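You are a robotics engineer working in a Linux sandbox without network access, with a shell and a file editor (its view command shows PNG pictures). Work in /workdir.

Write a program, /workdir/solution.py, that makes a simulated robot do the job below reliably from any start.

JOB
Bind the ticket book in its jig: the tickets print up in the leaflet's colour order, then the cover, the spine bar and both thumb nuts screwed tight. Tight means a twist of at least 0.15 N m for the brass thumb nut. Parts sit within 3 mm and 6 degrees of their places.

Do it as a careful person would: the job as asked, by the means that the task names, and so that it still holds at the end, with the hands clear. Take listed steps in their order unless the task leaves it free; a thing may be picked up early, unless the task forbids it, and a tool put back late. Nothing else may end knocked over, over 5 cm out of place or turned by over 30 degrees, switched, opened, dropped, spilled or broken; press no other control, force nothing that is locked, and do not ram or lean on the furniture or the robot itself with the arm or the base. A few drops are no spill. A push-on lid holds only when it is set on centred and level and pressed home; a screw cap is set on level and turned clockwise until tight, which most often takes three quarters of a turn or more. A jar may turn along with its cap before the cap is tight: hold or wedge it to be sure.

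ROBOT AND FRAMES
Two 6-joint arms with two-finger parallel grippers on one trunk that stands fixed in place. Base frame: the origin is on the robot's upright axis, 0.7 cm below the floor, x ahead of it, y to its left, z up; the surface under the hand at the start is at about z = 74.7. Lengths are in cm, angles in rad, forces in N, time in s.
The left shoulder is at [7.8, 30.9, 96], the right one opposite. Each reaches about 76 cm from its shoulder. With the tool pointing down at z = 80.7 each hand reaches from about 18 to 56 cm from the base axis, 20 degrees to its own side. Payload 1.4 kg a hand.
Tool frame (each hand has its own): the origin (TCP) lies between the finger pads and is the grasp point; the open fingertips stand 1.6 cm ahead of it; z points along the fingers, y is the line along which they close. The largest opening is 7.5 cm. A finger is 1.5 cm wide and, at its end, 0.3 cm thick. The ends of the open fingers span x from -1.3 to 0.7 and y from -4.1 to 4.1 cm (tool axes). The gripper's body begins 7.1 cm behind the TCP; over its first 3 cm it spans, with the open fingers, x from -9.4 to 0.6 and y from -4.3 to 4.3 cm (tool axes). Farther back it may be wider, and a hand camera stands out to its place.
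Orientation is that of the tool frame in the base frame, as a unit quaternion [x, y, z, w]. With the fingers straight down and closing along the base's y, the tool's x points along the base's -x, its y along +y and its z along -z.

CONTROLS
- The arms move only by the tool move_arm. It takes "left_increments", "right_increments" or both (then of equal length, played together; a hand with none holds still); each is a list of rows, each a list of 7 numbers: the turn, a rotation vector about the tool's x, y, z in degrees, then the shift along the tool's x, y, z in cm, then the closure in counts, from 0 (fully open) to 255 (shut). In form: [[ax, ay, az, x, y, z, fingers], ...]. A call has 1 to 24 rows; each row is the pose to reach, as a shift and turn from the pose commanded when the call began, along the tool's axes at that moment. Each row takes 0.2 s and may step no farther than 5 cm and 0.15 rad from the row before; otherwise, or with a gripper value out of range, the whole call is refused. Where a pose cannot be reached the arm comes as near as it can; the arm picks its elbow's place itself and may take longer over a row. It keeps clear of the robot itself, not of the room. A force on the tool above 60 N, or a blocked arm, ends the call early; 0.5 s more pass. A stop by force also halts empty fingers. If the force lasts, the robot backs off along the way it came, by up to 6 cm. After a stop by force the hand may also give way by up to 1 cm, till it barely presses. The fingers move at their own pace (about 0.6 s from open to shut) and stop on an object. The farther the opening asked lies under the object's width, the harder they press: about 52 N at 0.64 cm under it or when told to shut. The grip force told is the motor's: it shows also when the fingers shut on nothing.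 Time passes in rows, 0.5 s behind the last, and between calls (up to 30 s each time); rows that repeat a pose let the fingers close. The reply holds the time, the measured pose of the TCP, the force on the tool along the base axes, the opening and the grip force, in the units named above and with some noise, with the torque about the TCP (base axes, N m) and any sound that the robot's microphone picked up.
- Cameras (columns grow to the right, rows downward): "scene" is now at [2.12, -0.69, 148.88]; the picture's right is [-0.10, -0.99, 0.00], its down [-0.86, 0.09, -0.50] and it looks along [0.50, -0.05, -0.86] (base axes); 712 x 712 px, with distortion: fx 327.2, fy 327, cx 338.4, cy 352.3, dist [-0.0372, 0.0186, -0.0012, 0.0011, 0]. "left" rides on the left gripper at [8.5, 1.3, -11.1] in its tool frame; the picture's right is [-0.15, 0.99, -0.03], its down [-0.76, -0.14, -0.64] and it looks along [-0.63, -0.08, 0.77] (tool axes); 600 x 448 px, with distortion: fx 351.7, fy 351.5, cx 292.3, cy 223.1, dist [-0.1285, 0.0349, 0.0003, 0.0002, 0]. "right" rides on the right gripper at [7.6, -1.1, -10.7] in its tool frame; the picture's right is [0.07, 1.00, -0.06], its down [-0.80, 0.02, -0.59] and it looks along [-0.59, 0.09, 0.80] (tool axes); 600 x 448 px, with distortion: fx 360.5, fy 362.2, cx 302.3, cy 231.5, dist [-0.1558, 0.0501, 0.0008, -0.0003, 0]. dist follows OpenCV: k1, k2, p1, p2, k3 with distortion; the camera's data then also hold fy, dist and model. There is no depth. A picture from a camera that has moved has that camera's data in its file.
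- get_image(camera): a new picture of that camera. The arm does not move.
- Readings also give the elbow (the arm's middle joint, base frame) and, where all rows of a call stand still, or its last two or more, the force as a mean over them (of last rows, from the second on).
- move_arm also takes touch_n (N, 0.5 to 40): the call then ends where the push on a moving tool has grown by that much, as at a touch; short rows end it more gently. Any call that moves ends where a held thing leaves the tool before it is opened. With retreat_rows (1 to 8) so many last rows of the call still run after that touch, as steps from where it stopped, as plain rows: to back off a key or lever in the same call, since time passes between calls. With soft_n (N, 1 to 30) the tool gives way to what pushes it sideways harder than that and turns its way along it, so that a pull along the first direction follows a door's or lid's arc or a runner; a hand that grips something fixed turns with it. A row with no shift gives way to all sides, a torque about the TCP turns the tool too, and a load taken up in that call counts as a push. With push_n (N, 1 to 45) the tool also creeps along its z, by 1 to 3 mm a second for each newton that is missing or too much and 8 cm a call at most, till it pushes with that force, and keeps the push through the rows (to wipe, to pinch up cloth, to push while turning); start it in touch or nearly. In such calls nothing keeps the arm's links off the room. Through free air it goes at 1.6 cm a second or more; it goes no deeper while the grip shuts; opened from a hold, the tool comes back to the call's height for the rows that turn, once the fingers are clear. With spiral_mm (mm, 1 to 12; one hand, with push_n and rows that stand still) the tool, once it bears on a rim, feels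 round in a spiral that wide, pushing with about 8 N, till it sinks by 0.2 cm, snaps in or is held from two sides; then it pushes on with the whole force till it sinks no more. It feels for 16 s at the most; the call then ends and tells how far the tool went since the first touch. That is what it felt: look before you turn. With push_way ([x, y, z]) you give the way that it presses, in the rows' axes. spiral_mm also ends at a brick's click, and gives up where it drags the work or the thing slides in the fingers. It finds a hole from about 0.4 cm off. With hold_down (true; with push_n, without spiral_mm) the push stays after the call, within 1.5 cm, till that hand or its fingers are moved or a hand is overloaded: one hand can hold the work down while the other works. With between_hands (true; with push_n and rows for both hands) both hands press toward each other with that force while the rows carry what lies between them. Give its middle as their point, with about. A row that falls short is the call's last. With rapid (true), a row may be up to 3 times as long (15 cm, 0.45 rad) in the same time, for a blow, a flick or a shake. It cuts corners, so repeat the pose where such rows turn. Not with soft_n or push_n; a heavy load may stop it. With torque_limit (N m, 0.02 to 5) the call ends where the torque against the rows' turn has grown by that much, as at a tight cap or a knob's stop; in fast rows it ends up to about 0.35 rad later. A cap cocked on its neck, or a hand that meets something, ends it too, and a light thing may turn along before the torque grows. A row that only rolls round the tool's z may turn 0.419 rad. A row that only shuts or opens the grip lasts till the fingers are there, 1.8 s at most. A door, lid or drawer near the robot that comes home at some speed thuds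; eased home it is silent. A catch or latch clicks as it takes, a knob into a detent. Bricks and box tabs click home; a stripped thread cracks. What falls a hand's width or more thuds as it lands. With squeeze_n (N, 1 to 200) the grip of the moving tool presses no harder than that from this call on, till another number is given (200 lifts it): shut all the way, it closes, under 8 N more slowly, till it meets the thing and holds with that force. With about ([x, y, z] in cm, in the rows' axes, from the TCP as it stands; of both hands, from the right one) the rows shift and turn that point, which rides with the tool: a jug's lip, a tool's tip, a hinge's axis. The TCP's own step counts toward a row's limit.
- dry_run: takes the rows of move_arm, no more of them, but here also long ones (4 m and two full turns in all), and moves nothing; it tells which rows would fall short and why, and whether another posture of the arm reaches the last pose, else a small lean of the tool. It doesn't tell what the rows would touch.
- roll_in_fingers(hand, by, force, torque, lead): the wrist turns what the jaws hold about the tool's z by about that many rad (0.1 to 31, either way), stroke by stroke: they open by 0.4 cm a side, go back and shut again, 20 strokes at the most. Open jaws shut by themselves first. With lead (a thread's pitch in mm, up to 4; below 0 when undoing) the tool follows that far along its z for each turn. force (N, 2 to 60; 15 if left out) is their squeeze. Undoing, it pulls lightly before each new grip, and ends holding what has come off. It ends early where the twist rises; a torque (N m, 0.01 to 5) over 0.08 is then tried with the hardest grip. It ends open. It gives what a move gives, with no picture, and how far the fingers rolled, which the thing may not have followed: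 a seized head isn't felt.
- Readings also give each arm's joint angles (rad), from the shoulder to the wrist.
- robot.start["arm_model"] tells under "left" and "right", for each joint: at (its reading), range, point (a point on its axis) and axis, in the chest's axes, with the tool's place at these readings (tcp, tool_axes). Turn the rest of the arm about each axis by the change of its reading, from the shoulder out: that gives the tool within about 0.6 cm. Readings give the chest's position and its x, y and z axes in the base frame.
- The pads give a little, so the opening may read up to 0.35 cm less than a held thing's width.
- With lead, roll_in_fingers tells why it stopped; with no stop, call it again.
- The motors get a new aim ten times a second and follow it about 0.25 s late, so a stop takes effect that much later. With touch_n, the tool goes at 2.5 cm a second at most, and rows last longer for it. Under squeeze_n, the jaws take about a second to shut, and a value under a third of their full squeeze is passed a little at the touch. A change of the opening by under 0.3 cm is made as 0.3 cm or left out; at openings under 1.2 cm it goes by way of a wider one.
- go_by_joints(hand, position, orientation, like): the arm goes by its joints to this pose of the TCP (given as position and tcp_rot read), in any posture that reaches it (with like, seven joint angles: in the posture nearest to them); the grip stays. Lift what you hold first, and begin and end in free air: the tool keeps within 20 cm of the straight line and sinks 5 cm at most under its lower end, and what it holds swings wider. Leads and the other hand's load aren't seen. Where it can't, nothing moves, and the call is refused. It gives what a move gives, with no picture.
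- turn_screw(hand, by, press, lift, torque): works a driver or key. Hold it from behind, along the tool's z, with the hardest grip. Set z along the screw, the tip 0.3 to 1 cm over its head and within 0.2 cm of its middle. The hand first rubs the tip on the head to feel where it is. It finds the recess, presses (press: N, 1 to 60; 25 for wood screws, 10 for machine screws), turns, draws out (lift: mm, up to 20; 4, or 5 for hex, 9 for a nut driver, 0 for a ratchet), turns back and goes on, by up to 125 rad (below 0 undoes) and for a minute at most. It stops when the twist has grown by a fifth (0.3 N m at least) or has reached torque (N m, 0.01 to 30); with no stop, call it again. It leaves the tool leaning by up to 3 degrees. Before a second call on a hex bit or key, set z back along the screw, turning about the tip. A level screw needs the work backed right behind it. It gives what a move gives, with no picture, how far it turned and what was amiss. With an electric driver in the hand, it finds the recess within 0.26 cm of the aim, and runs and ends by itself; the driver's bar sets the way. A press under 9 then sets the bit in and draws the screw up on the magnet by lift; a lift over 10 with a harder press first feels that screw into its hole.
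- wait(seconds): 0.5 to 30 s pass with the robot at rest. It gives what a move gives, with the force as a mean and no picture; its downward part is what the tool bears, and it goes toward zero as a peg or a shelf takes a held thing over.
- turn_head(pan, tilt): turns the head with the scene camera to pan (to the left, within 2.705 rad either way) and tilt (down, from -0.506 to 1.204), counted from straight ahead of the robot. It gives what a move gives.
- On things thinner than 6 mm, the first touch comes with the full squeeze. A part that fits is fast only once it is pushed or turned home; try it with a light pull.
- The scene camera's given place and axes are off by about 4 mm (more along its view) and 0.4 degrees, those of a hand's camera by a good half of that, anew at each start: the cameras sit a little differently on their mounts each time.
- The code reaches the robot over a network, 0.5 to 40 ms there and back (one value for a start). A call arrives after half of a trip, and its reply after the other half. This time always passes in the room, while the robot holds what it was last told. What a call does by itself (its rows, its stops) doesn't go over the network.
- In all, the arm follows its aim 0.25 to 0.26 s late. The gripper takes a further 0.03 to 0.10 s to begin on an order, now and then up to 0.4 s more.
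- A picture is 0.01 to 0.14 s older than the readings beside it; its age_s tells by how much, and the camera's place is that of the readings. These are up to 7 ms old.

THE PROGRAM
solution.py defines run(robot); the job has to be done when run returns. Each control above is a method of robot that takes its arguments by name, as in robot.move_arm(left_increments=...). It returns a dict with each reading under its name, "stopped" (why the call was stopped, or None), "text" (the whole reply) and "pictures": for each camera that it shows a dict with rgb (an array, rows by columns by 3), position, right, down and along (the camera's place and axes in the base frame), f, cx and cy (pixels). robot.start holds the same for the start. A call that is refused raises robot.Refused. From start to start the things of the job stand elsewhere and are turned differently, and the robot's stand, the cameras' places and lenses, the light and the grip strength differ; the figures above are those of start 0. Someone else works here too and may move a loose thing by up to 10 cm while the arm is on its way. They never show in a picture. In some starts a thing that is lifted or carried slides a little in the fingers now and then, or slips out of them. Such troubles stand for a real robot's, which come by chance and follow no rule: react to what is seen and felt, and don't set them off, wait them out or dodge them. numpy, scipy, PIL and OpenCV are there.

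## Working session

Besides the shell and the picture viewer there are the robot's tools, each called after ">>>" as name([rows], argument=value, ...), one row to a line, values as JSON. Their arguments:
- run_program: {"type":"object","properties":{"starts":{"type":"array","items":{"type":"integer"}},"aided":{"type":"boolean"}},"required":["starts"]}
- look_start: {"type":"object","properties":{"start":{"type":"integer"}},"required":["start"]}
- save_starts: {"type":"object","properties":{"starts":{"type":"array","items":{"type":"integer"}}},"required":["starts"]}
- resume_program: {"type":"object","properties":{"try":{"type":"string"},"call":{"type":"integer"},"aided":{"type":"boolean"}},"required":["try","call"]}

Start 0 reads:
time: 0.0
left_position: [28.0, 43.86, 97.32]
left_tcp_rot: [-0.003, 1.0, -0.001, -0.008]
left_contact_force: [0.1, 1.2, 0.2]
left_torque: [0.0, -0.03, 0.01]
left_grip_width: 7.49
left_gripper_force: 0.1
left_joint angles: [-0.48, 0.112, 0.0, 1.737, 1.306, 1.576, -0.475]
left_elbow: [10.39, 32.31, 122.2]
right_position: [33.0, -21.39, 97.52]
right_tcp_rot: [-0.004, 1.0, 0.006, -0.001]
right_contact_force: [-0.1, 0.2, 0.3]
right_torque: [-0.01, -0.05, 0.0]
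right_grip_width: 7.49
right_gripper_force: 0.1
right_joint angles: [0.264, 0.202, 0.0, 1.621, 1.316, 1.559, 0.255]
right_elbow: [13.09, -28.1, 121.9]
chest position: [-0.01, -0.01, 96.01]
chest axes: [[1.0, 0.0, 0.0], [0.0, 1.0, 0.0], [0.0, 0.0, 1.0]]
head pan, tilt: [-0.101, 1.042]
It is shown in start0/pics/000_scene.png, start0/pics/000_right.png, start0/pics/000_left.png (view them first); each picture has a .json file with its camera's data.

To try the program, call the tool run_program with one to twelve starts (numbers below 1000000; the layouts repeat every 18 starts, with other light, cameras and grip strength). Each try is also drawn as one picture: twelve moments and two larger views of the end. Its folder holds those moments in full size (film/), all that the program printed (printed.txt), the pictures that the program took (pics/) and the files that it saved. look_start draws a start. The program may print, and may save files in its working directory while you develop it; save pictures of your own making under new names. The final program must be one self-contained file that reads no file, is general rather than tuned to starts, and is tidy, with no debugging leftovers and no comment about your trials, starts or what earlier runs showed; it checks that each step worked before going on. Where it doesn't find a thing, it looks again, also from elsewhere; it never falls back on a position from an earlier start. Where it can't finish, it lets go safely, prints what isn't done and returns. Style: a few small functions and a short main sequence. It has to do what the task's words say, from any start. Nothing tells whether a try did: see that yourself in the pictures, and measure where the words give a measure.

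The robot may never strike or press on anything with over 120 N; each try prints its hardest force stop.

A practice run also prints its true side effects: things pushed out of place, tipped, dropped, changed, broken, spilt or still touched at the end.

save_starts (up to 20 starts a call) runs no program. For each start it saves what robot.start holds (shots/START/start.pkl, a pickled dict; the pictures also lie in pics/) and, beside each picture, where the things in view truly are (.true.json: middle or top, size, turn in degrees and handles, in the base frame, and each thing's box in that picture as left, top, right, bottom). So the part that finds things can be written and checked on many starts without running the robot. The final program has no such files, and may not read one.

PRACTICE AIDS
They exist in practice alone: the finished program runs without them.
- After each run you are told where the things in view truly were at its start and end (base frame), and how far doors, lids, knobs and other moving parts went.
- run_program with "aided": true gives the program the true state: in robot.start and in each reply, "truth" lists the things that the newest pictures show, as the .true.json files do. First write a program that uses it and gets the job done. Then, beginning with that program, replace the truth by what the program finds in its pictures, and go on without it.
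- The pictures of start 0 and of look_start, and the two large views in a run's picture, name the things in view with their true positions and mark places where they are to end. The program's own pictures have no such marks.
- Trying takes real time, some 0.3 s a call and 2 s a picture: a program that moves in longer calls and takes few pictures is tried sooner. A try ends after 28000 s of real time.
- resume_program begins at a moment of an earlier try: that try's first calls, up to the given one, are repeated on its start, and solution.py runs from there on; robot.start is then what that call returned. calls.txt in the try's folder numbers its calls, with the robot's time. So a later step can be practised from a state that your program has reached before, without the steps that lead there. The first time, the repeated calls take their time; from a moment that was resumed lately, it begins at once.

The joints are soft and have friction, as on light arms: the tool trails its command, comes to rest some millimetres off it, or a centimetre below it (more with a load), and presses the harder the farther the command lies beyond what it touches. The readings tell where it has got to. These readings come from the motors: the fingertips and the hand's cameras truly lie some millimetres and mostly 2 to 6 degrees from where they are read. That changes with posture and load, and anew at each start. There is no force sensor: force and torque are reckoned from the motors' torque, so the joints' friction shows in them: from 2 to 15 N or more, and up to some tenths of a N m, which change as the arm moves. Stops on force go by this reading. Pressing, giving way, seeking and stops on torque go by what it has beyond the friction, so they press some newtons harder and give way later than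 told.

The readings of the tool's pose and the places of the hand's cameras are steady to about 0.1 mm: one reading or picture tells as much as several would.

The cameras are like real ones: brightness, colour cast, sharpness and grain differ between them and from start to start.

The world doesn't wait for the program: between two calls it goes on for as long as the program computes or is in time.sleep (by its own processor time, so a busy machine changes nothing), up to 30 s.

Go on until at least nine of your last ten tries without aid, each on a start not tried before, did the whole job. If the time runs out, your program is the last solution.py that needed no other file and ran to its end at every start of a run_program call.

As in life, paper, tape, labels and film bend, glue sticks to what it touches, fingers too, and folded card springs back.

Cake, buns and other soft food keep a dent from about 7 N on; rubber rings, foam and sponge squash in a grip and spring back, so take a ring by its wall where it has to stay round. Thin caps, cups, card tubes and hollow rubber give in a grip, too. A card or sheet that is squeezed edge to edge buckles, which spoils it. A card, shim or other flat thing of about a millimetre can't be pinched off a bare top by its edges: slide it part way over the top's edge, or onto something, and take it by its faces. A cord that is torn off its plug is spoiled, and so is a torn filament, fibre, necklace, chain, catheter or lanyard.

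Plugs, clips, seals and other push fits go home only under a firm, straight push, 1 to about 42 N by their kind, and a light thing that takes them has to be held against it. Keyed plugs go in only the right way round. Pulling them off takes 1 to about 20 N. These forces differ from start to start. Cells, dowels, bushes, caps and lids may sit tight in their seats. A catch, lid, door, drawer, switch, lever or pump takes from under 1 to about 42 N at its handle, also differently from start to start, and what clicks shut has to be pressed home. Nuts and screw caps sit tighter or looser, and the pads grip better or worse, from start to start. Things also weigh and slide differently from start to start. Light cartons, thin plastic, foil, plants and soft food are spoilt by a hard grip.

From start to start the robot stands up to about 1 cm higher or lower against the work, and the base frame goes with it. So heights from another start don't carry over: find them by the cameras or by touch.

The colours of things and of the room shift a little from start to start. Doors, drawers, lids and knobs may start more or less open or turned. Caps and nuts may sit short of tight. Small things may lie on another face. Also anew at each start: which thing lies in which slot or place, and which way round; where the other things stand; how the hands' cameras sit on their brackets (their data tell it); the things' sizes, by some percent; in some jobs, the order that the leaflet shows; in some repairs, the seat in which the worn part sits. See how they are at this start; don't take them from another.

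View /workdir/start0/pics/000_scene.png

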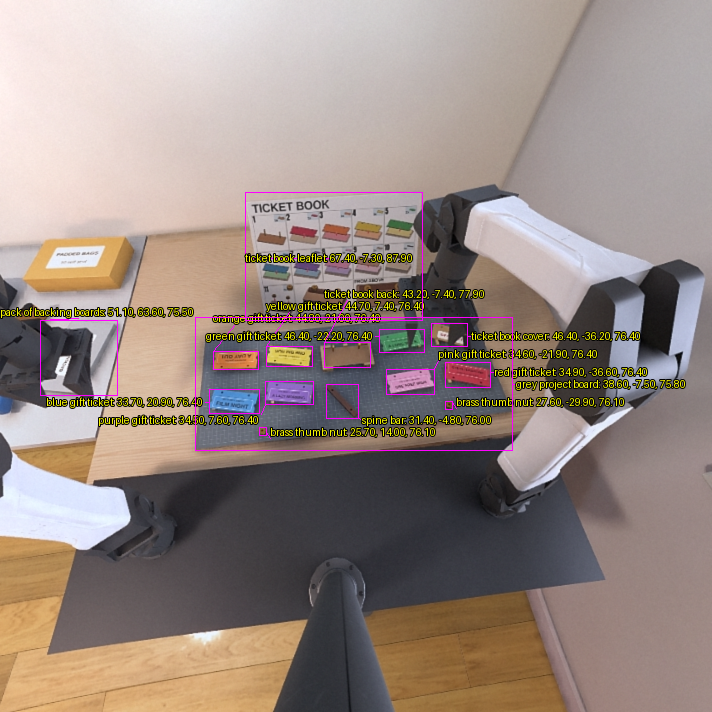

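View /workdir/start0/pics/000_right.png

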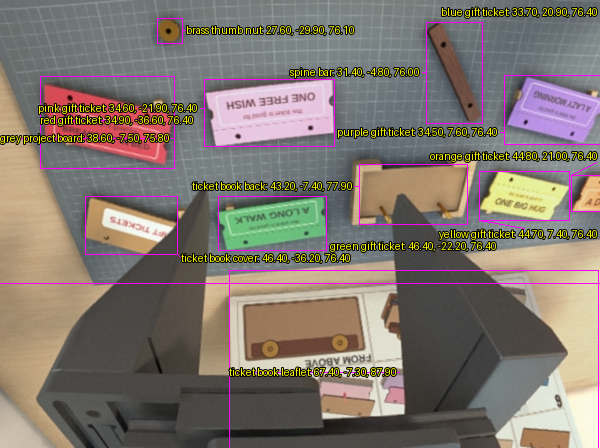

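View /workdir/start0/pics/000_left.png

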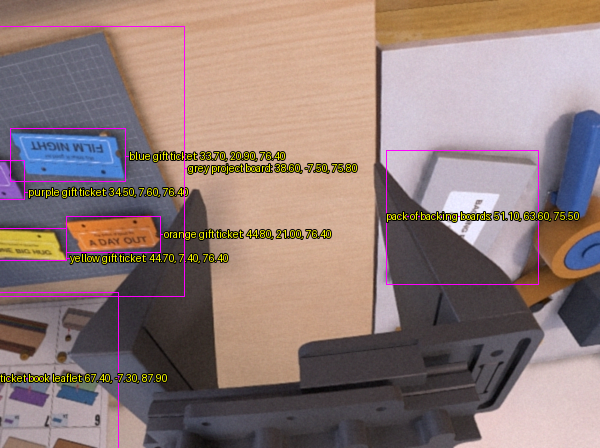

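```bash
cd /workdir; ls -laR . | head -50; for f in start0/pics/*.json; do echo $f; cat $f; echo; done; nproc; free -g; python3 -c "import cv2, scipy, numpy; print(cv2.__version__, scipy.__version__, numpy.__version__)"; pip list 2>/dev/null
```

```text
.:
total 16
drwxr-xr-x  4 agent agent 4096 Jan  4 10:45 .
drwxr-xr-x 22 root  root  4096 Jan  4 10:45 ..
drwxr-xr-x  2 agent agent 4096 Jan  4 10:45 pics
drwxr-xr-x  3 agent agent 4096 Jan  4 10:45 start0

./pics:
total 8
drwxr-xr-x 2 agent agent 4096 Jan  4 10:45 .
drwxr-xr-x 4 agent agent 4096 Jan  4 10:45 ..

./start0:
total 12
drwxr-xr-x 3 agent agent 4096 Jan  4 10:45 .
drwxr-xr-x 4 agent agent 4096 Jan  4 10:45 ..
drwxr-xr-x 2 agent agent 4096 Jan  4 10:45 pics

./start0/pics:
total 1416
drwxr-xr-x 2 agent agent   4096 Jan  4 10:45 .
drwxr-xr-x 3 agent agent   4096 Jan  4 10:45 ..
-rw-r--r-- 1 agent agent    275 Jan  1  1970 000_left.json
-rw-r--r-- 1 agent agent 396662 Jan  1  1970 000_left.png
-rw-r--r-- 1 agent agent    276 Jan  1  1970 000_right.json
-rw-r--r-- 1 agent agent 380849 Jan  1  1970 000_right.png
-rw-r--r-- 1 agent agent    273 Jan  1  1970 000_scene.json
-rw-r--r-- 1 agent agent 648118 Jan  1  1970 000_scene.png
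start0/pics/000_left.json
{"position": [19.71, 45.09, 108.69], "right": [0.1506, 0.9883, 0.0242], "down": [0.7687, -0.1324, 0.6258], "along": [0.6217, -0.0757, -0.7796], "f": 351.7, "cx": 292.3, "cy": 223.1, "fy": 351.5, "dist": [-0.1285, 0.0349, 0.0003, 0.0002, 0], "model": "radial", "age_s": 0.033}
start0/pics/000_right.json
{"position": [25.45, -22.75, 108.17], "right": [-0.0726, 0.9945, 0.0753], "down": [0.8054, 0.0139, 0.5925], "along": [0.5883, 0.1037, -0.8021], "f": 360.5, "cx": 302.3, "cy": 231.5, "fy": 362.2, "dist": [-0.1558, 0.0501, 0.0008, -0.0003, 0], "model": "radial", "age_s": 0.037}
start0/pics/000_scene.json
{"position": [2.12, -0.69, 148.88], "right": [-0.1019, -0.9948, 0.0], "down": [-0.8592, 0.088, -0.504], "along": [0.5014, -0.0513, -0.8637], "f": 327.2, "cx": 338.4, "cy": 352.3, "fy": 327.0, "dist": [-0.0372, 0.0186, -0.0012, 0.0011, 0], "model": "radial", "age_s": 0.042}
2
               total        used        free      shared  buff/cache   available
Mem:               3           0           3           0           0           3
Swap:              0           0           0
4.12.0 1.16.1 2.3.5
```

>>> save_starts(starts=[0,1,2,3,4,5,6,7,8,9,10,11,12,13,14,15,16,17])

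```text
shots/0: start.pkl, pics/000_scene.true.json, pics/000_right.true.json, pics/000_left.true.json
shots/1: start.pkl, pics/000_scene.true.json, pics/000_right.true.json, pics/000_left.true.json
shots/2: start.pkl, pics/000_scene.true.json, pics/000_right.true.json, pics/000_left.true.json
shots/3: start.pkl, pics/000_scene.true.json, pics/000_right.true.json, pics/000_left.true.json
shots/4: start.pkl, pics/000_scene.true.json, pics/000_right.true.json, pics/000_left.true.json
shots/5: start.pkl, pics/000_scene.true.json, pics/000_right.true.json, pics/000_left.true.json
shots/6: start.pkl, pics/000_scene.true.json, pics/000_right.true.json, pics/000_left.true.json
shots/7: start.pkl, pics/000_scene.true.json, pics/000_right.true.json, pics/000_left.true.json
shots/8: start.pkl, pics/000_scene.true.json, pics/000_right.true.json, pics/000_left.true.json
shots/9: start.pkl, pics/000_scene.true.json, pics/000_right.true.json, pics/000_left.true.json
shots/10: start.pkl, pics/000_scene.true.json, pics/000_right.true.json, pics/000_left.true.json
shots/11: start.pkl, pics/000_scene.true.json, pics/000_right.true.json, pics/000_left.true.json
shots/12: start.pkl, pics/000_scene.true.json, pics/000_right.true.json, pics/000_left.true.json
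shots/13: start.pkl, pics/000_scene.true.json, pics/000_right.true.json, pics/000_left.true.json
shots/14: start.pkl, pics/000_scene.true.json, pics/000_right.true.json, pics/000_left.true.json
shots/15: start.pkl, pics/000_scene.true.json, pics/000_right.true.json, pics/000_left.true.json
shots/16: start.pkl, pics/000_scene.true.json, pics/000_right.true.json, pics/000_left.true.json
shots/17: start.pkl, pics/000_scene.true.json, pics/000_right.true.json, pics/000_left.true.json
```

```bash
cd /workdir; ls shots/0 shots/0/pics; python3 -m json.tool shots/0/pics/000_scene.true.json | head -150; cat shots/0/pics/000_scene.true.json; python3 -c "
import pickle
s=pickle.load(open('shots/0/start.pkl','rb'))
for k,v in s.items():
    if k!='pictures': print(k,':',v)
print({k:{a:(b if a!='rgb' else b.shape) for a,b in v.items()} for k,v in s['pictures'].items()})
"
```

```text
shots/0:
pics
start.pkl

shots/0/pics:
000_left.json
000_left.png
000_left.true.json
000_right.json
000_right.png
000_right.true.json
000_scene.json
000_scene.png
000_scene.true.json
{
    "time_s": 0.0,
    "things": [
        {
            "name": "red gift ticket",
            "centre": [
                34.9,
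                -36.6,
                76.4
            ],
            "size": [
                10.9,
                4.8,
                0.2
            ],
            "yaw": 72.0,
            "tilt": 0,
            "foot_top_z": [
                76.3,
                76.5
            ],
            "box": [
                445,
                362,
                490,
                387
            ]
        },
        {
            "name": "orange gift ticket",
            "centre": [
                44.8,
                21.0,
                76.4
            ],
            "size": [
                10.9,
                4.8,
                0.2
            ],
            "yaw": 87.0,
            "tilt": 0,
            "foot_top_z": [
                76.3,
                76.5
            ],
            "box": [
                213,
                351,
                258,
                369
            ]
        },
        {
            "name": "yellow gift ticket",
            "centre": [
                44.7,
                7.4,
                76.4
            ],
            "size": [
                10.9,
                4.8,
                0.2
            ],
            "yaw": 78.0,
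            "tilt": 0,
            "foot_top_z": [
                76.3,
                76.5
            ],
            "box": [
                266,
                346,
                312,
                366
            ]
        },
        {
            "name": "green gift ticket",
            "centre": [
                46.4,
                -22.2,
                76.4
            ],
            "size": [
                10.9,
                4.8,
                0.2
            ],
            "yaw": -84.0,
            "tilt": 0,
            "foot_top_z": [
                76.3,
                76.5
            ],
            "box": [
                379,
                329,
                424,
                352
            ]
        },
        {
            "name": "blue gift ticket",
            "centre": [
                33.7,
                20.9,
                76.4
            ],
            "size": [
                10.9,
                4.8,
                0.2
            ],
            "yaw": -103.0,
            "tilt": 0,
            "foot_top_z": [
                76.3,
                76.5
            ],
            "box": [
                209,
                389,
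                259,
                413
            ]
        },
        {
            "name": "purple gift ticket",
            "centre": [
                34.5,
                7.6,
                76.4
            ],
            "size": [
                10.9,
                4.8,
                0.2
            ],
            "yaw": -100.0,
            "tilt": 0,
            "foot_top_z": [
                76.3,
                76.5
            ],
            "box": [
                265,
                381,
                313,
{"time_s": 0.0, "things": [{"name": "red gift ticket", "centre": [34.9, -36.6, 76.4], "size": [10.9, 4.8, 0.2], "yaw": 72.0, "tilt": 0, "foot_top_z": [76.3, 76.5], "box": [445, 362, 490, 387]}, {"name": "orange gift ticket", "centre": [44.8, 21.0, 76.4], "size": [10.9, 4.8, 0.2], "yaw": 87.0, "tilt": 0, "foot_top_z": [76.3, 76.5], "box": [213, 351, 258, 369]}, {"name": "yellow gift ticket", "centre": [44.7, 7.4, 76.4], "size": [10.9, 4.8, 0.2], "yaw": 78.0, "tilt": 0, "foot_top_z": [76.3, 76.5], "box": [266, 346, 312, 366]}, {"name": "green gift ticket", "centre": [46.4, -22.2, 76.4], "size": [10.9, 4.8, 0.2], "yaw": -84.0, "tilt": 0, "foot_top_z": [76.3, 76.5], "box": [379, 329, 424, 352]}, {"name": "blue gift ticket", "centre": [33.7, 20.9, 76.4], "size": [10.9, 4.8, 0.2], "yaw": -103.0, "tilt": 0, "foot_top_z": [76.3, 76.5], "box": [209, 389, 259, 413]}, {"name": "purple gift ticket", "centre": [34.5, 7.6, 76.4], "size": [10.9, 4.8, 0.2], "yaw": -100.0, "tilt": 0, "foot_top_z": [76.3, 76.5], "box": [265, 381, 313, 404]}, {"name": "pink gift ticket", "centre": [34.6, -21.9, 76.4], "size": [10.9, 4.8, 0.2], "yaw": -86.0, "tilt": 0, "foot_top_z": [76.3, 76.5], "box": [386, 369, 434, 394]}, {"name": "ticket book cover", "centre": [46.4, -36.2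, 76.4], "size": [11.1, 5.0, 0.2], "yaw": -114.0, "tilt": 0, "foot_top_z": [76.3, 76.6], "box": [431, 323, 467, 346]}, {"name": "spine bar", "centre": [31.4, -4.8, 76.0], "size": [10.2, 1.3, 0.7], "yaw": 36.0, "tilt": 0, "foot_top_z": [75.6, 76.3], "box": [326, 384, 358, 418]}, {"name": "brass thumb nut", "centre": [27.6, -29.9, 76.1], "size": [1.7, 1.7, 0.9], "yaw": 155.0, "tilt": 0, "foot_top_z": [75.6, 76.5], "box": [445, 401, 452, 409]}, {"name": "brass thumb nut", "centre": [25.7, 14.0, 76.1], "size": [1.7, 1.7, 0.9], "yaw": 69.0, "tilt": 0, "foot_top_z": [75.6, 76.5], "box": [259, 427, 266, 435]}, {"name": "grey project board", "centre": [38.6, -7.5, 75.8], "size": [74.0, 29.6, 2.3], "yaw": -89.0, "tilt": 0, "foot_top_z": [74.7, 77.0], "box": [195, 317, 512, 450]}, {"name": "ticket book back", "centre": [43.2, -7.4, 77.9], "size": [11.5, 5.4, 3.1], "yaw": -89.0, "tilt": 0, "foot_top_z": [76.3, 79.5], "box": [324, 342, 370, 367]}, {"name": "pack of backing boards", "centre": [51.1, 63.6, 75.5], "size": [20.9, 12.6, 1.7], "yaw": -11.0, "tilt": 0, "foot_top_z": [74.7, 76.4], "box": [40, 320, 117, 395]}, {"name": "ticket book leaflet", "centre": [67.4, -7.3, 87.9], "size": [42.0, 19.3, 26.5], "yaw": -91.0, "tilt": 0, "foot_top_z": [74.7, 101.2], "box": [245, 192, 422, 320]}]}stopped : None
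text : time: 0.0
left_position: [28.0, 43.86, 97.32]
left_tcp_rot: [-0.003, 1.0, -0.001, -0.008]
left_contact_force: [0.1, 1.2, 0.2]
left_torque: [0.0, -0.03, 0.01]
left_grip_width: 7.49
left_gripper_force: 0.1
left_joint angles: [-0.48, 0.112, 0.0, 1.737, 1.306, 1.576, -0.475]
left_elbow: [10.39, 32.31, 122.2]
right_position: [33.0, -21.39, 97.52]
right_tcp_rot: [-0.004, 1.0, 0.006, -0.001]
right_contact_force: [-0.1, 0.2, 0.3]
right_torque: [-0.01, -0.05, 0.0]
right_grip_width: 7.49
right_gripper_force: 0.1
right_joint angles: [0.264, 0.202, 0.0, 1.621, 1.316, 1.559, 0.255]
right_elbow: [13.09, -28.1, 121.9]
chest position: [-0.01, -0.01, 96.01]
chest axes: [[1.0, 0.0, 0.0], [0.0, 1.0, 0.0], [0.0, 0.0, 1.0]]
head pan, tilt: [-0.101, 1.042]
time : 0.0
left_position : [28.0, 43.86, 97.32]
left_tcp_rot : [-0.003, 1.0, -0.001, -0.008]
left_contact_force : [0.1, 1.2, 0.2]
left_torque : [0.0, -0.03, 0.01]
left_grip_width : 7.49
left_gripper_force : 0.1
left_joint angles : [-0.48, 0.112, 0.0, 1.737, 1.306, 1.576, -0.475]
left_elbow : [10.39, 32.31, 122.2]
right_position : [33.0, -21.39, 97.52]
right_tcp_rot : [-0.004, 1.0, 0.006, -0.001]
right_contact_force : [-0.1, 0.2, 0.3]
right_torque : [-0.01, -0.05, 0.0]
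right_grip_width : 7.49
right_gripper_force : 0.1
right_joint angles : [0.264, 0.202, 0.0, 1.621, 1.316, 1.559, 0.255]
right_elbow : [13.09, -28.1, 121.9]
chest position : [-0.01, -0.01, 96.01]
chest axes : [[1.0, 0.0, 0.0], [0.0, 1.0, 0.0], [0.0, 0.0, 1.0]]
head pan, tilt : [-0.101, 1.042]
arm_model : {'left': {'at': [-0.48031, 0.11205, 0.0, 1.7373, 1.3062, 1.57656, -0.47438], 'range': [[-2.58309, 3.01942], [-1.53589, 2.05949], [0.0, 0.0], [0.03491, 3.05433], [-1.53589, 1.53589], [0.03491, 3.10669], [-2.05949, 2.05949]], 'point': [[6.0, 30.0, -4.09], [7.77, 30.92, 0.0], [7.77, 30.92, 0.0], [10.39, 32.29, 26.23], [32.75, 43.93, 25.27], [36.16, 45.71, 17.81], [32.6, 43.88, 14.34]], 'axis': [[0.0, 0.0, -1.0], [-0.4621, 0.8868, 0.0], [0.0, 0.0, 0.0], [-0.4621, 0.8868, 0.0], [-0.4621, 0.8868, 0.0], [0.8868, 0.462, -0.014], [0.0151, 0.0014, 0.9999]], 'slides': [False, False, False, False, False, False, False], 'tcp': [28.0, 43.84, 1.31], 'tool_axes': [[-0.9999, -0.006, 0.0151], [-0.006, 1.0, -0.0013], [-0.0151, -0.0014, -0.9999]]}, 'right': {'at': [0.26285, 0.20263, 0.0, 1.62089, 1.3165, 1.55893, 0.25517], 'range': [[-2.58309, 3.01942], [-1.53589, 2.05949], [0.0, 0.0], [0.03491, 3.05433], [-1.53589, 1.53589], [0.03491, 3.10669], [-2.05949, 2.05949]], 'point': [[6.0, -30.0, -4.09], [7.93, -29.48, 0.0], [7.93, -29.48, 0.0], [13.06, -28.1, 25.86], [37.42, -21.55, 25.54], [41.24, -20.52, 18.15], [37.42, -21.5, 14.61]], 'axis': [[0.0, 0.0, 1.0], [-0.2598, 0.9657, 0.0], [0.0, 0.0, 0.0], [-0.2598, 0.9657, 0.0], [-0.2598, 0.9657, 0.0], [-0.9657, -0.2598, -0.0015], [-0.0016, 0.0119, -0.9999]], 'slides': [False, False, False, False, False, False, False], 'tcp': [33.0, -21.38, 1.52], 'tool_axes': [[-1.0, -0.0076, 0.0015], [-0.0076, 0.9999, 0.0119], [-0.0016, 0.0119, -0.9999]]}}
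{'scene': {'position': array([  2.12,  -0.69, 148.88]), 'right': array([-0.1019, -0.9948,  0.    ]), 'down': array([-0.8592,  0.088 , -0.504 ]), 'along': array([ 0.5014, -0.0513, -0.8637]), 'f': 327.2, 'cx': 338.4, 'cy': 352.3, 'fy': 327.0, 'dist': array([-0.0372,  0.0186, -0.0012,  0.0011,  0.    ]), 'model': 'radial', 'age_s': 0.042, 'rgb': (712, 712, 3)}, 'right': {'position': array([ 25.45, -22.75, 108.17]), 'right': array([-0.0726,  0.9945,  0.0753]), 'down': array([0.8054, 0.0139, 0.5925]), 'along': array([ 0.5883,  0.1037, -0.8021]), 'f': 360.5, 'cx': 302.3, 'cy': 231.5, 'fy': 362.2, 'dist': array([-0.1558,  0.0501,  0.0008, -0.0003,  0.    ]), 'model': 'radial', 'age_s': 0.037, 'rgb': (448, 600, 3)}, 'left': {'position': array([ 19.71,  45.09, 108.69]), 'right': array([0.1506, 0.9883, 0.0242]), 'down': array([ 0.7687, -0.1324,  0.6258]), 'along': array([ 0.6217, -0.0757, -0.7796]), 'f': 351.7, 'cx': 292.3, 'cy': 223.1, 'fy': 351.5, 'dist': array([-0.1285,  0.0349,  0.0003,  0.0002,  0.    ]), 'model': 'radial', 'age_s': 0.033, 'rgb': (448, 600, 3)}}
```

```bash
cd /workdir; python3 -c "
import json
for s in range(18):
    t=json.load(open(f'shots/{s}/pics/000_scene.true.json'))
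    print('---',s)
    for x in t['things']:
        print('  ',x['name'],x['centre'],x['size'],x['yaw'],x['tilt'],x['foot_top_z'],{k:v for k,v in x.items() if k not in ('name','centre','size','yaw','tilt','foot_top_z','box')})
" | head -150
mkdir -p my; python3 -c "
from PIL import Image
im=Image.open('shots/0/pics/000_scene.png').crop((180,170,530,470)).resize((1400,1200),Image.LANCZOS); im.save('my/a.png')
im=Image.open('shots/0/pics/000_right.png').resize((1500,1120),Image.LANCZOS); im.save('my/b.png')
"
```

```text
--- 0
   red gift ticket [34.9, -36.6, 76.4] [10.9, 4.8, 0.2] 72.0 0 [76.3, 76.5] {}
   orange gift ticket [44.8, 21.0, 76.4] [10.9, 4.8, 0.2] 87.0 0 [76.3, 76.5] {}
   yellow gift ticket [44.7, 7.4, 76.4] [10.9, 4.8, 0.2] 78.0 0 [76.3, 76.5] {}
   green gift ticket [46.4, -22.2, 76.4] [10.9, 4.8, 0.2] -84.0 0 [76.3, 76.5] {}
   blue gift ticket [33.7, 20.9, 76.4] [10.9, 4.8, 0.2] -103.0 0 [76.3, 76.5] {}
   purple gift ticket [34.5, 7.6, 76.4] [10.9, 4.8, 0.2] -100.0 0 [76.3, 76.5] {}
   pink gift ticket [34.6, -21.9, 76.4] [10.9, 4.8, 0.2] -86.0 0 [76.3, 76.5] {}
   ticket book cover [46.4, -36.2, 76.4] [11.1, 5.0, 0.2] -114.0 0 [76.3, 76.6] {}
   spine bar [31.4, -4.8, 76.0] [10.2, 1.3, 0.7] 36.0 0 [75.6, 76.3] {}
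   brass thumb nut [27.6, -29.9, 76.1] [1.7, 1.7, 0.9] 155.0 0 [75.6, 76.5] {}
   brass thumb nut [25.7, 14.0, 76.1] [1.7, 1.7, 0.9] 69.0 0 [75.6, 76.5] {}
   grey project board [38.6, -7.5, 75.8] [74.0, 29.6, 2.3] -89.0 0 [74.7, 77.0] {}
   ticket book back [43.2, -7.4, 77.9] [11.5, 5.4, 3.1] -89.0 0 [76.3, 79.5] {}
   pack of backing boards [51.1, 63.6, 75.5] [20.9, 12.6, 1.7] -11.0 0 [74.7, 76.4] {}
   ticket book leaflet [67.4, -7.3, 87.9] [42.0, 19.3, 26.5] -91.0 0 [74.7, 101.2] {}
--- 1
   red gift ticket [31.0, -19.8, 76.3] [11.5, 5.1, 0.2] 78.0 0 [76.2, 76.4] {}
   orange gift ticket [40.8, -35.6, 76.3] [11.5, 5.1, 0.2] -95.0 0 [76.2, 76.4] {}
   yellow gift ticket [47.8, 24.7, 76.3] [11.5, 5.1, 0.2] -74.0 0 [76.2, 76.4] {}
   green gift ticket [29.8, -34.6, 76.3] [11.5, 5.1, 0.2] -85.0 0 [76.2, 76.4] {}
   blue gift ticket [35.4, 26.1, 76.3] [11.5, 5.1, 0.2] -98.0 0 [76.2, 76.4] {}
   purple gift ticket [46.1, 10.1, 76.3] [11.5, 5.1, 0.2] 96.0 0 [76.2, 76.4] {}
   pink gift ticket [34.2, 11.7, 76.3] [11.5, 5.1, 0.2] 83.0 0 [76.2, 76.4] {}
   ticket book cover [42.9, -21.1, 76.3] [11.7, 5.3, 0.2] -90.0 0 [76.2, 76.4] {}
   spine bar [22.4, -22.2, 75.8] [10.7, 1.4, 0.8] -112.0 0 [75.4, 76.2] {}
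   brass thumb nut [53.1, 2.5, 75.9] [1.8, 1.8, 1.0] 91.0 0 [75.4, 76.4] {}
   brass thumb nut [51.5, -8.0, 75.9] [1.8, 1.8, 1.0] -148.0 0 [75.4, 76.4] {}
   grey project board [36.9, -4.8, 75.6] [78.2, 31.3, 2.4] -96.0 0 [74.4, 76.9] {}
   ticket book back [41.7, -5.3, 77.8] [12.1, 5.7, 3.3] -96.0 0 [76.2, 79.5] {}
   ticket book leaflet [70.1, -7.2, 87.7] [42.0, 19.3, 26.5] -105.0 0 [74.4, 101.0] {}
--- 2
   red gift ticket [38.2, -22.6, 76.5] [11.3, 5.0, 0.2] -90.0 0 [76.4, 76.6] {}
   orange gift ticket [39.1, -8.7, 76.5] [11.3, 5.0, 0.2] 88.0 0 [76.4, 76.6] {}
   yellow gift ticket [54.1, 20.4, 76.5] [11.3, 5.0, 0.2] 91.0 0 [76.4, 76.6] {}
   green gift ticket [50.7, -9.9, 76.5] [11.3, 5.0, 0.2] -102.0 0 [76.4, 76.6] {}
   blue gift ticket [48.9, -23.6, 76.5] [11.3, 5.0, 0.2] 99.0 0 [76.4, 76.6] {}
   purple gift ticket [43.9, 36.7, 76.5] [11.3, 5.0, 0.2] -115.0 0 [76.4, 76.6] {}
   pink gift ticket [55.6, 35.5, 76.5] [11.3, 5.0, 0.2] -102.0 0 [76.4, 76.6] {}
   ticket book cover [42.6, 21.9, 76.5] [11.5, 5.2, 0.2] -89.0 0 [76.4, 76.6] {}
   spine bar [55.6, -11.3, 76.0] [10.5, 1.3, 0.8] 76.0 0 [75.6, 76.4] {}
   brass thumb nut [39.3, 39.7, 76.1] [1.7, 1.7, 1.0] 95.0 0 [75.6, 76.6] {}
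   brass thumb nut [29.3, -28.6, 76.1] [1.7, 1.7, 1.0] 120.0 0 [75.6, 76.6] {}
   grey project board [45.2, 6.2, 75.9] [76.6, 30.6, 2.4] -96.0 0 [74.7, 77.1] {}
   ticket book back [50.0, 5.7, 78.0] [11.9, 5.6, 3.3] -96.0 0 [76.4, 79.6] {}
--- 3
   red gift ticket [58.5, -25.8, 75.3] [11.2, 4.9, 0.2] 73.0 0 [75.2, 75.4] {}
   orange gift ticket [59.8, -11.0, 75.3] [11.2, 4.9, 0.2] -104.0 0 [75.2, 75.4] {}
   yellow gift ticket [48.2, -25.2, 75.3] [11.2, 4.9, 0.2] 95.0 0 [75.2, 75.4] {}
   green gift ticket [61.3, 32.8, 75.3] [11.2, 4.9, 0.2] 99.0 0 [75.2, 75.4] {}
   blue gift ticket [61.1, 18.9, 75.3] [11.2, 4.9, 0.2] 80.0 0 [75.2, 75.4] {}
   purple gift ticket [49.7, 33.1, 75.3] [11.2, 4.9, 0.2] -125.0 0 [75.2, 75.4] {}
   pink gift ticket [49.2, 19.5, 75.3] [11.2, 4.9, 0.2] 86.0 0 [75.2, 75.4] {}
   ticket book cover [48.6, -11.1, 75.3] [11.4, 5.1, 0.2] -79.0 0 [75.2, 75.4] {}
   spine bar [54.9, 21.6, 74.8] [10.4, 1.3, 0.8] 102.0 0 [74.4, 75.2] {}
   brass thumb nut [41.8, -19.7, 74.9] [1.7, 1.7, 0.9] -132.0 0 [74.4, 75.4] {}
   brass thumb nut [38.4, -2.3, 74.9] [1.7, 1.7, 0.9] -165.0 0 [74.4, 75.4] {}
   grey project board [52.9, 4.0, 74.7] [76.0, 30.4, 2.4] -92.0 0 [73.5, 75.8] {}
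   ticket book back [57.7, 3.8, 76.8] [11.8, 5.5, 3.2] -92.0 0 [75.2, 78.4] {}
--- 4
   red gift ticket [52.0, 6.8, 75.4] [11.6, 5.1, 0.2] 72.0 0 [75.3, 75.5] {}
   orange gift ticket [41.9, 22.2, 75.4] [11.6, 5.1, 0.2] 74.0 0 [75.3, 75.5] {}
   yellow gift ticket [52.9, 21.3, 75.4] [11.6, 5.1, 0.2] 103.0 0 [75.3, 75.5] {}
   green gift ticket [48.9, -25.4, 75.4] [11.6, 5.1, 0.2] -91.0 0 [75.3, 75.5] {}
   blue gift ticket [40.6, 7.2, 75.4] [11.6, 5.1, 0.2] -92.0 0 [75.3, 75.5] {}
   purple gift ticket [35.7, -38.7, 75.4] [11.6, 5.1, 0.2] -92.0 0 [75.3, 75.5] {}
   pink gift ticket [36.9, -23.3, 75.4] [11.6, 5.1, 0.2] -106.0 0 [75.3, 75.5] {}
   ticket book cover [47.9, -39.8, 75.4] [11.8, 5.3, 0.2] -99.0 0 [75.3, 75.5] {}
   spine bar [55.6, -26.4, 74.9] [10.8, 1.4, 0.8] -87.0 0 [74.5, 75.3] {}
   brass thumb nut [45.3, 5.5, 75.0] [1.8, 1.8, 1.0] -42.0 0 [74.5, 75.5] {}
   brass thumb nut [30.1, -17.0, 75.0] [1.8, 1.8, 1.0] 81.0 0 [74.5, 75.5] {}
   grey project board [43.1, -8.5, 74.7] [78.6, 31.4, 2.5] -96.0 0 [73.5, 76.0] {}
   ticket book back [48.0, -9.0, 77.0] [12.2, 5.7, 3.3] -96.0 0 [75.3, 78.6] {}
   ticket book leaflet [75.4, -16.9, 86.8] [42.0, 19.3, 26.5] -99.0 0 [73.5, 100.1] {}
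--- 5
   red gift ticket [48.2, 22.1, 76.0] [11.5, 5.1, 0.2] 75.0 0 [75.9, 76.1] {}
   orange gift ticket [36.2, 22.1, 76.0] [11.5, 5.1, 0.2] -114.0 0 [75.9, 76.1] {}
   yellow gift ticket [46.5, -38.8, 76.0] [11.5, 5.1, 0.2] 52.0 0 [75.9, 76.1] {}
   green gift ticket [47.2, 7.5, 76.0] [11.5, 5.1, 0.2] -116.0 0 [75.9, 76.1] {}
   blue gift ticket [46.8, -24.2, 76.0] [11.5, 5.1, 0.2] 62.0 0 [75.9, 76.1] {}
   purple gift ticket [35.8, 7.4, 76.0] [11.5, 5.1, 0.2] 78.0 0 [75.9, 76.1] {}
   pink gift ticket [34.8, -23.0, 76.0] [11.5, 5.1, 0.2] 119.0 0 [75.9, 76.1] {}
   ticket book cover [34.3, -38.2, 76.0] [11.7, 5.2, 0.2] 63.0 0 [75.9, 76.1] {}
   spine bar [26.9, 11.1, 75.5] [10.7, 1.4, 0.8] -53.0 0 [75.1, 75.9] {}
   brass thumb nut [54.3, 12.4, 75.6] [1.7, 1.7, 1.0] -61.0 0 [75.1, 76.1] {}
   brass thumb nut [28.9, 3.3, 75.6] [1.7, 1.7, 1.0] -39.0 0 [75.1, 76.1] {}
   ticket book back [44.8, -8.1, 77.5] [12.0, 5.6, 3.3] -91.0 0 [75.9, 79.2] {}
   grey project board [39.9, -8.0, 75.4] [77.7, 31.1, 2.4] -91.0 0 [74.1, 76.6] {}
   pack of backing boards [55.8, 59.8, 75.0] [20.0, 12.1, 1.7] -4.0 0 [74.1, 75.8] {}
   ticket book leaflet [69.8, -0.8, 87.4] [42.0, 19.3, 26.5] -95.0 0 [74.1, 100.7] {}
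--- 6
   red gift ticket [54.9, 35.4, 76.6] [11.7, 5.1, 0.2] 85.0 0 [76.6, 76.7] {}
   orange gift ticket [42.7, 19.9, 76.6] [11.7, 5.1, 0.2] 81.0 0 [76.6, 76.7] {}
   yellow gift ticket [45.0, -26.2, 76.7] [11.7, 5.1, 0.2] 109.0 0 [76.6, 76.7] {}
   green gift ticket [44.2, -11.3, 76.7] [11.7, 5.1, 0.2] 96.0 0 [76.6, 76.7] {}
   blue gift ticket [42.7, 34.3, 76.7] [11.7, 5.1, 0.2] -105.0 0 [76.6, 76.7] {}
   purple gift ticket [56.8, -26.5, 76.7] [11.7, 5.1, 0.2] -102.0 0 [76.6, 76.7] {}
   pink gift ticket [55.2, 20.5, 76.7] [11.7, 5.1, 0.2] 69.0 0 [76.6, 76.7] {}
   ticket book cover [55.7, -10.9, 76.7] [11.9, 5.3, 0.2] -107.0 0 [76.6, 76.8] {}
   spine bar [35.0, -8.0, 76.2] [10.9, 1.4, 0.8] 97.0 0 [75.8, 76.6] {}
   brass thumb nut [48.3, -20.3, 76.3] [1.8, 1.8, 1.0] -12.0 0 [75.8, 76.7] {}
   brass thumb nut [37.7, -25.2, 76.3] [1.8, 1.8, 1.0] -167.0 0 [75.8, 76.7] {}
--- 7
   red gift ticket [42.5, -3.6, 74.8] [11.2, 4.9, 0.2] 126.0 0 [74.7, 74.9] {}
   orange gift ticket [43.7, -18.5, 74.8] [11.2, 4.9, 0.2] 104.0 0 [74.7, 74.9] {}
   yellow gift ticket [41.2, 25.8, 74.8] [11.2, 4.9, 0.2] -66.0 0 [74.7, 74.9] {}
   green gift ticket [54.4, -3.9, 74.8] [11.2, 4.9, 0.2] 95.0 0 [74.7, 74.9] {}
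   blue gift ticket [55.1, -17.6, 74.8] [11.2, 4.9, 0.2] -91.0 0 [74.7, 74.9] {}
   purple gift ticket [40.7, 39.9, 74.8] [11.2, 4.9, 0.2] 98.0 0 [74.7, 74.9] {}
   pink gift ticket [51.8, 40.8, 74.8] [11.2, 4.9, 0.2] 108.0 0 [74.7, 74.9] {}
   ticket book cover [52.6, 27.2, 74.9] [11.4, 5.1, 0.2] 111.0 0 [74.7, 75.0] {}
   spine bar [60.3, 21.9, 74.4] [10.4, 1.3, 0.8] -86.0 0 [74.0, 74.7] {}
   brass thumb nut [33.3, -12.4, 74.5] [1.7, 1.7, 0.9] -58.0 0 [74.0, 74.9] {}
   brass thumb nut [61.0, 9.1, 74.5] [1.7, 1.7, 0.9] -82.0 0 [74.0, 74.9] {}
   grey project board [46.4, 11.3, 74.2] [75.8, 30.3, 2.4] -87.0 0 [73.0, 75.4] {}
   ticket book back [51.1, 11.5, 76.3] [11.8, 5.5, 3.2] -87.0 0 [74.7, 78.0] {}
--- 8
   red gift ticket [48.3, 30.5, 74.8] [11.3, 5.0, 0.2] -104.0 0 [74.7, 74.9] {}
   orange gift ticket [37.8, 14.7, 74.8] [11.3, 5.0, 0.2] -110.0 0 [74.7, 74.9] {}
   yellow gift ticket [36.7, 29.6, 74.8] [11.3, 5.0, 0.2] -73.0 0 [74.7, 74.9] {}
   green gift ticket [50.9, -14.6, 74.8] [11.3, 5.0, 0.2] -72.0 0 [74.7, 74.9] {}
   blue gift ticket [39.8, -15.2, 74.8] [11.3, 5.0, 0.2] -101.0 0 [74.7, 74.9] {}
   purple gift ticket [49.6, 16.2, 74.8] [11.3, 5.0, 0.2] 99.0 0 [74.7, 74.9] {}
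   pink gift ticket [40.3, -30.1, 74.8] [11.3, 5.0, 0.2] 73.0 0 [74.7, 74.9] {}
   ticket book cover [51.4, -29.6, 74.9] [11.5, 5.2, 0.2] -91.0 0 [74.7, 75.0] {}
   spine bar [26.3, 5.6, 74.1] [10.5, 1.3, 0.8] -69.0 17 [73.0, 75.1] {}
   brass thumb nut [29.4, 21.9, 74.4] [1.7, 1.7, 1.0] -158.0 0 [74.0, 74.9] {}
   brass thumb nut [56.5, -13.0, 74.4] [1.7, 1.7, 1.0] 50.0 0 [74.0, 74.9] {}
   grey project board [43.0, 0.1, 74.2] [76.6, 30.6, 2.4] -87.0 0 [73.0, 75.4] {}
   ticket book back [47.8, 0.3, 76.4] [11.9, 5.6, 3.3] -87.0 0 [74.7, 78.0] {}
   ticket book leaflet [74.2, 9.5, 86.3] [42.0, 19.3, 26.5] -86.0 0 [73.0, 99.5] {}
--- 9
   red gift ticket [46.9, -14.6, 76.2] [11.1, 4.9, 0.2] -82.0 0 [76.1, 76.3] {}
   orange gift ticket [36.2, 16.0, 76.2] [11.1, 4.9, 0.2] 110.0 0 [76.1, 76.3] {}
   yellow gift ticket [35.5, -28.6, 76.2] [11.1, 4.9, 0.2] -83.0 0 [76.1, 76.3] {}
   green gift ticket [36.6, 30.0, 76.2] [11.1, 4.9, 0.2] -125.0 0 [76.1, 76.3] {}
   blue gift ticket [48.4, 29.5, 76.2] [11.1, 4.9, 0.2] 65.0 0 [76.1, 76.3] {}
   purple gift ticket [35.8, -14.4, 76.2] [11.1, 4.9, 0.2] 101.0 0 [76.1, 76.3] {}
   pink gift ticket [47.1, -28.7, 76.2] [11.1, 4.9, 0.2] -85.0 0 [76.1, 76.3] {}
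   ticket book cover [48.4, 15.3, 76.2] [11.3, 5.1, 0.2] 114.0 0 [76.1, 76.3] {}
   spine bar [35.0, 1.1, 75.7] [10.4, 1.3, 0.8] 68.0 0 [75.3, 76.1] {}
   brass thumb nut [26.9, -1.8, 75.8] [1.7, 1.7, 0.9] 122.0 0 [75.3, 76.3] {}
   brass thumb nut [24.8, 4.6, 75.2] [1.7, 1.7, 0.9] 61.0 42 [74.2, 76.3] {}
   grey project board [40.7, 0.6, 75.5] [75.3, 30.1, 2.4] -91.0 0 [74.4, 76.7] {}
   ticket book back [45.4, 0.5, 77.7] [11.7, 5.5, 3.2] -91.0 0 [76.1, 79.3] {}
--- 10
   red gift ticket [43.4, 42.1, 76.5] [10.9, 4.8, 0.2] 68.0 0 [76.4, 76.6] {}
   orange gift ticket [37.6, -2.5, 76.5] [10.9, 4.8, 0.2] 118.0 0 [76.4, 76.6] {}
   yellow gift ticket [45.0, 28.5, 76.5] [10.9, 4.8, 0.2] 112.0 0 [76.4, 76.6] {}
   green gift ticket [48.0, -0.9, 76.5] [10.9, 4.8, 0.2] 94.0 0 [76.4, 76.6] {}
```

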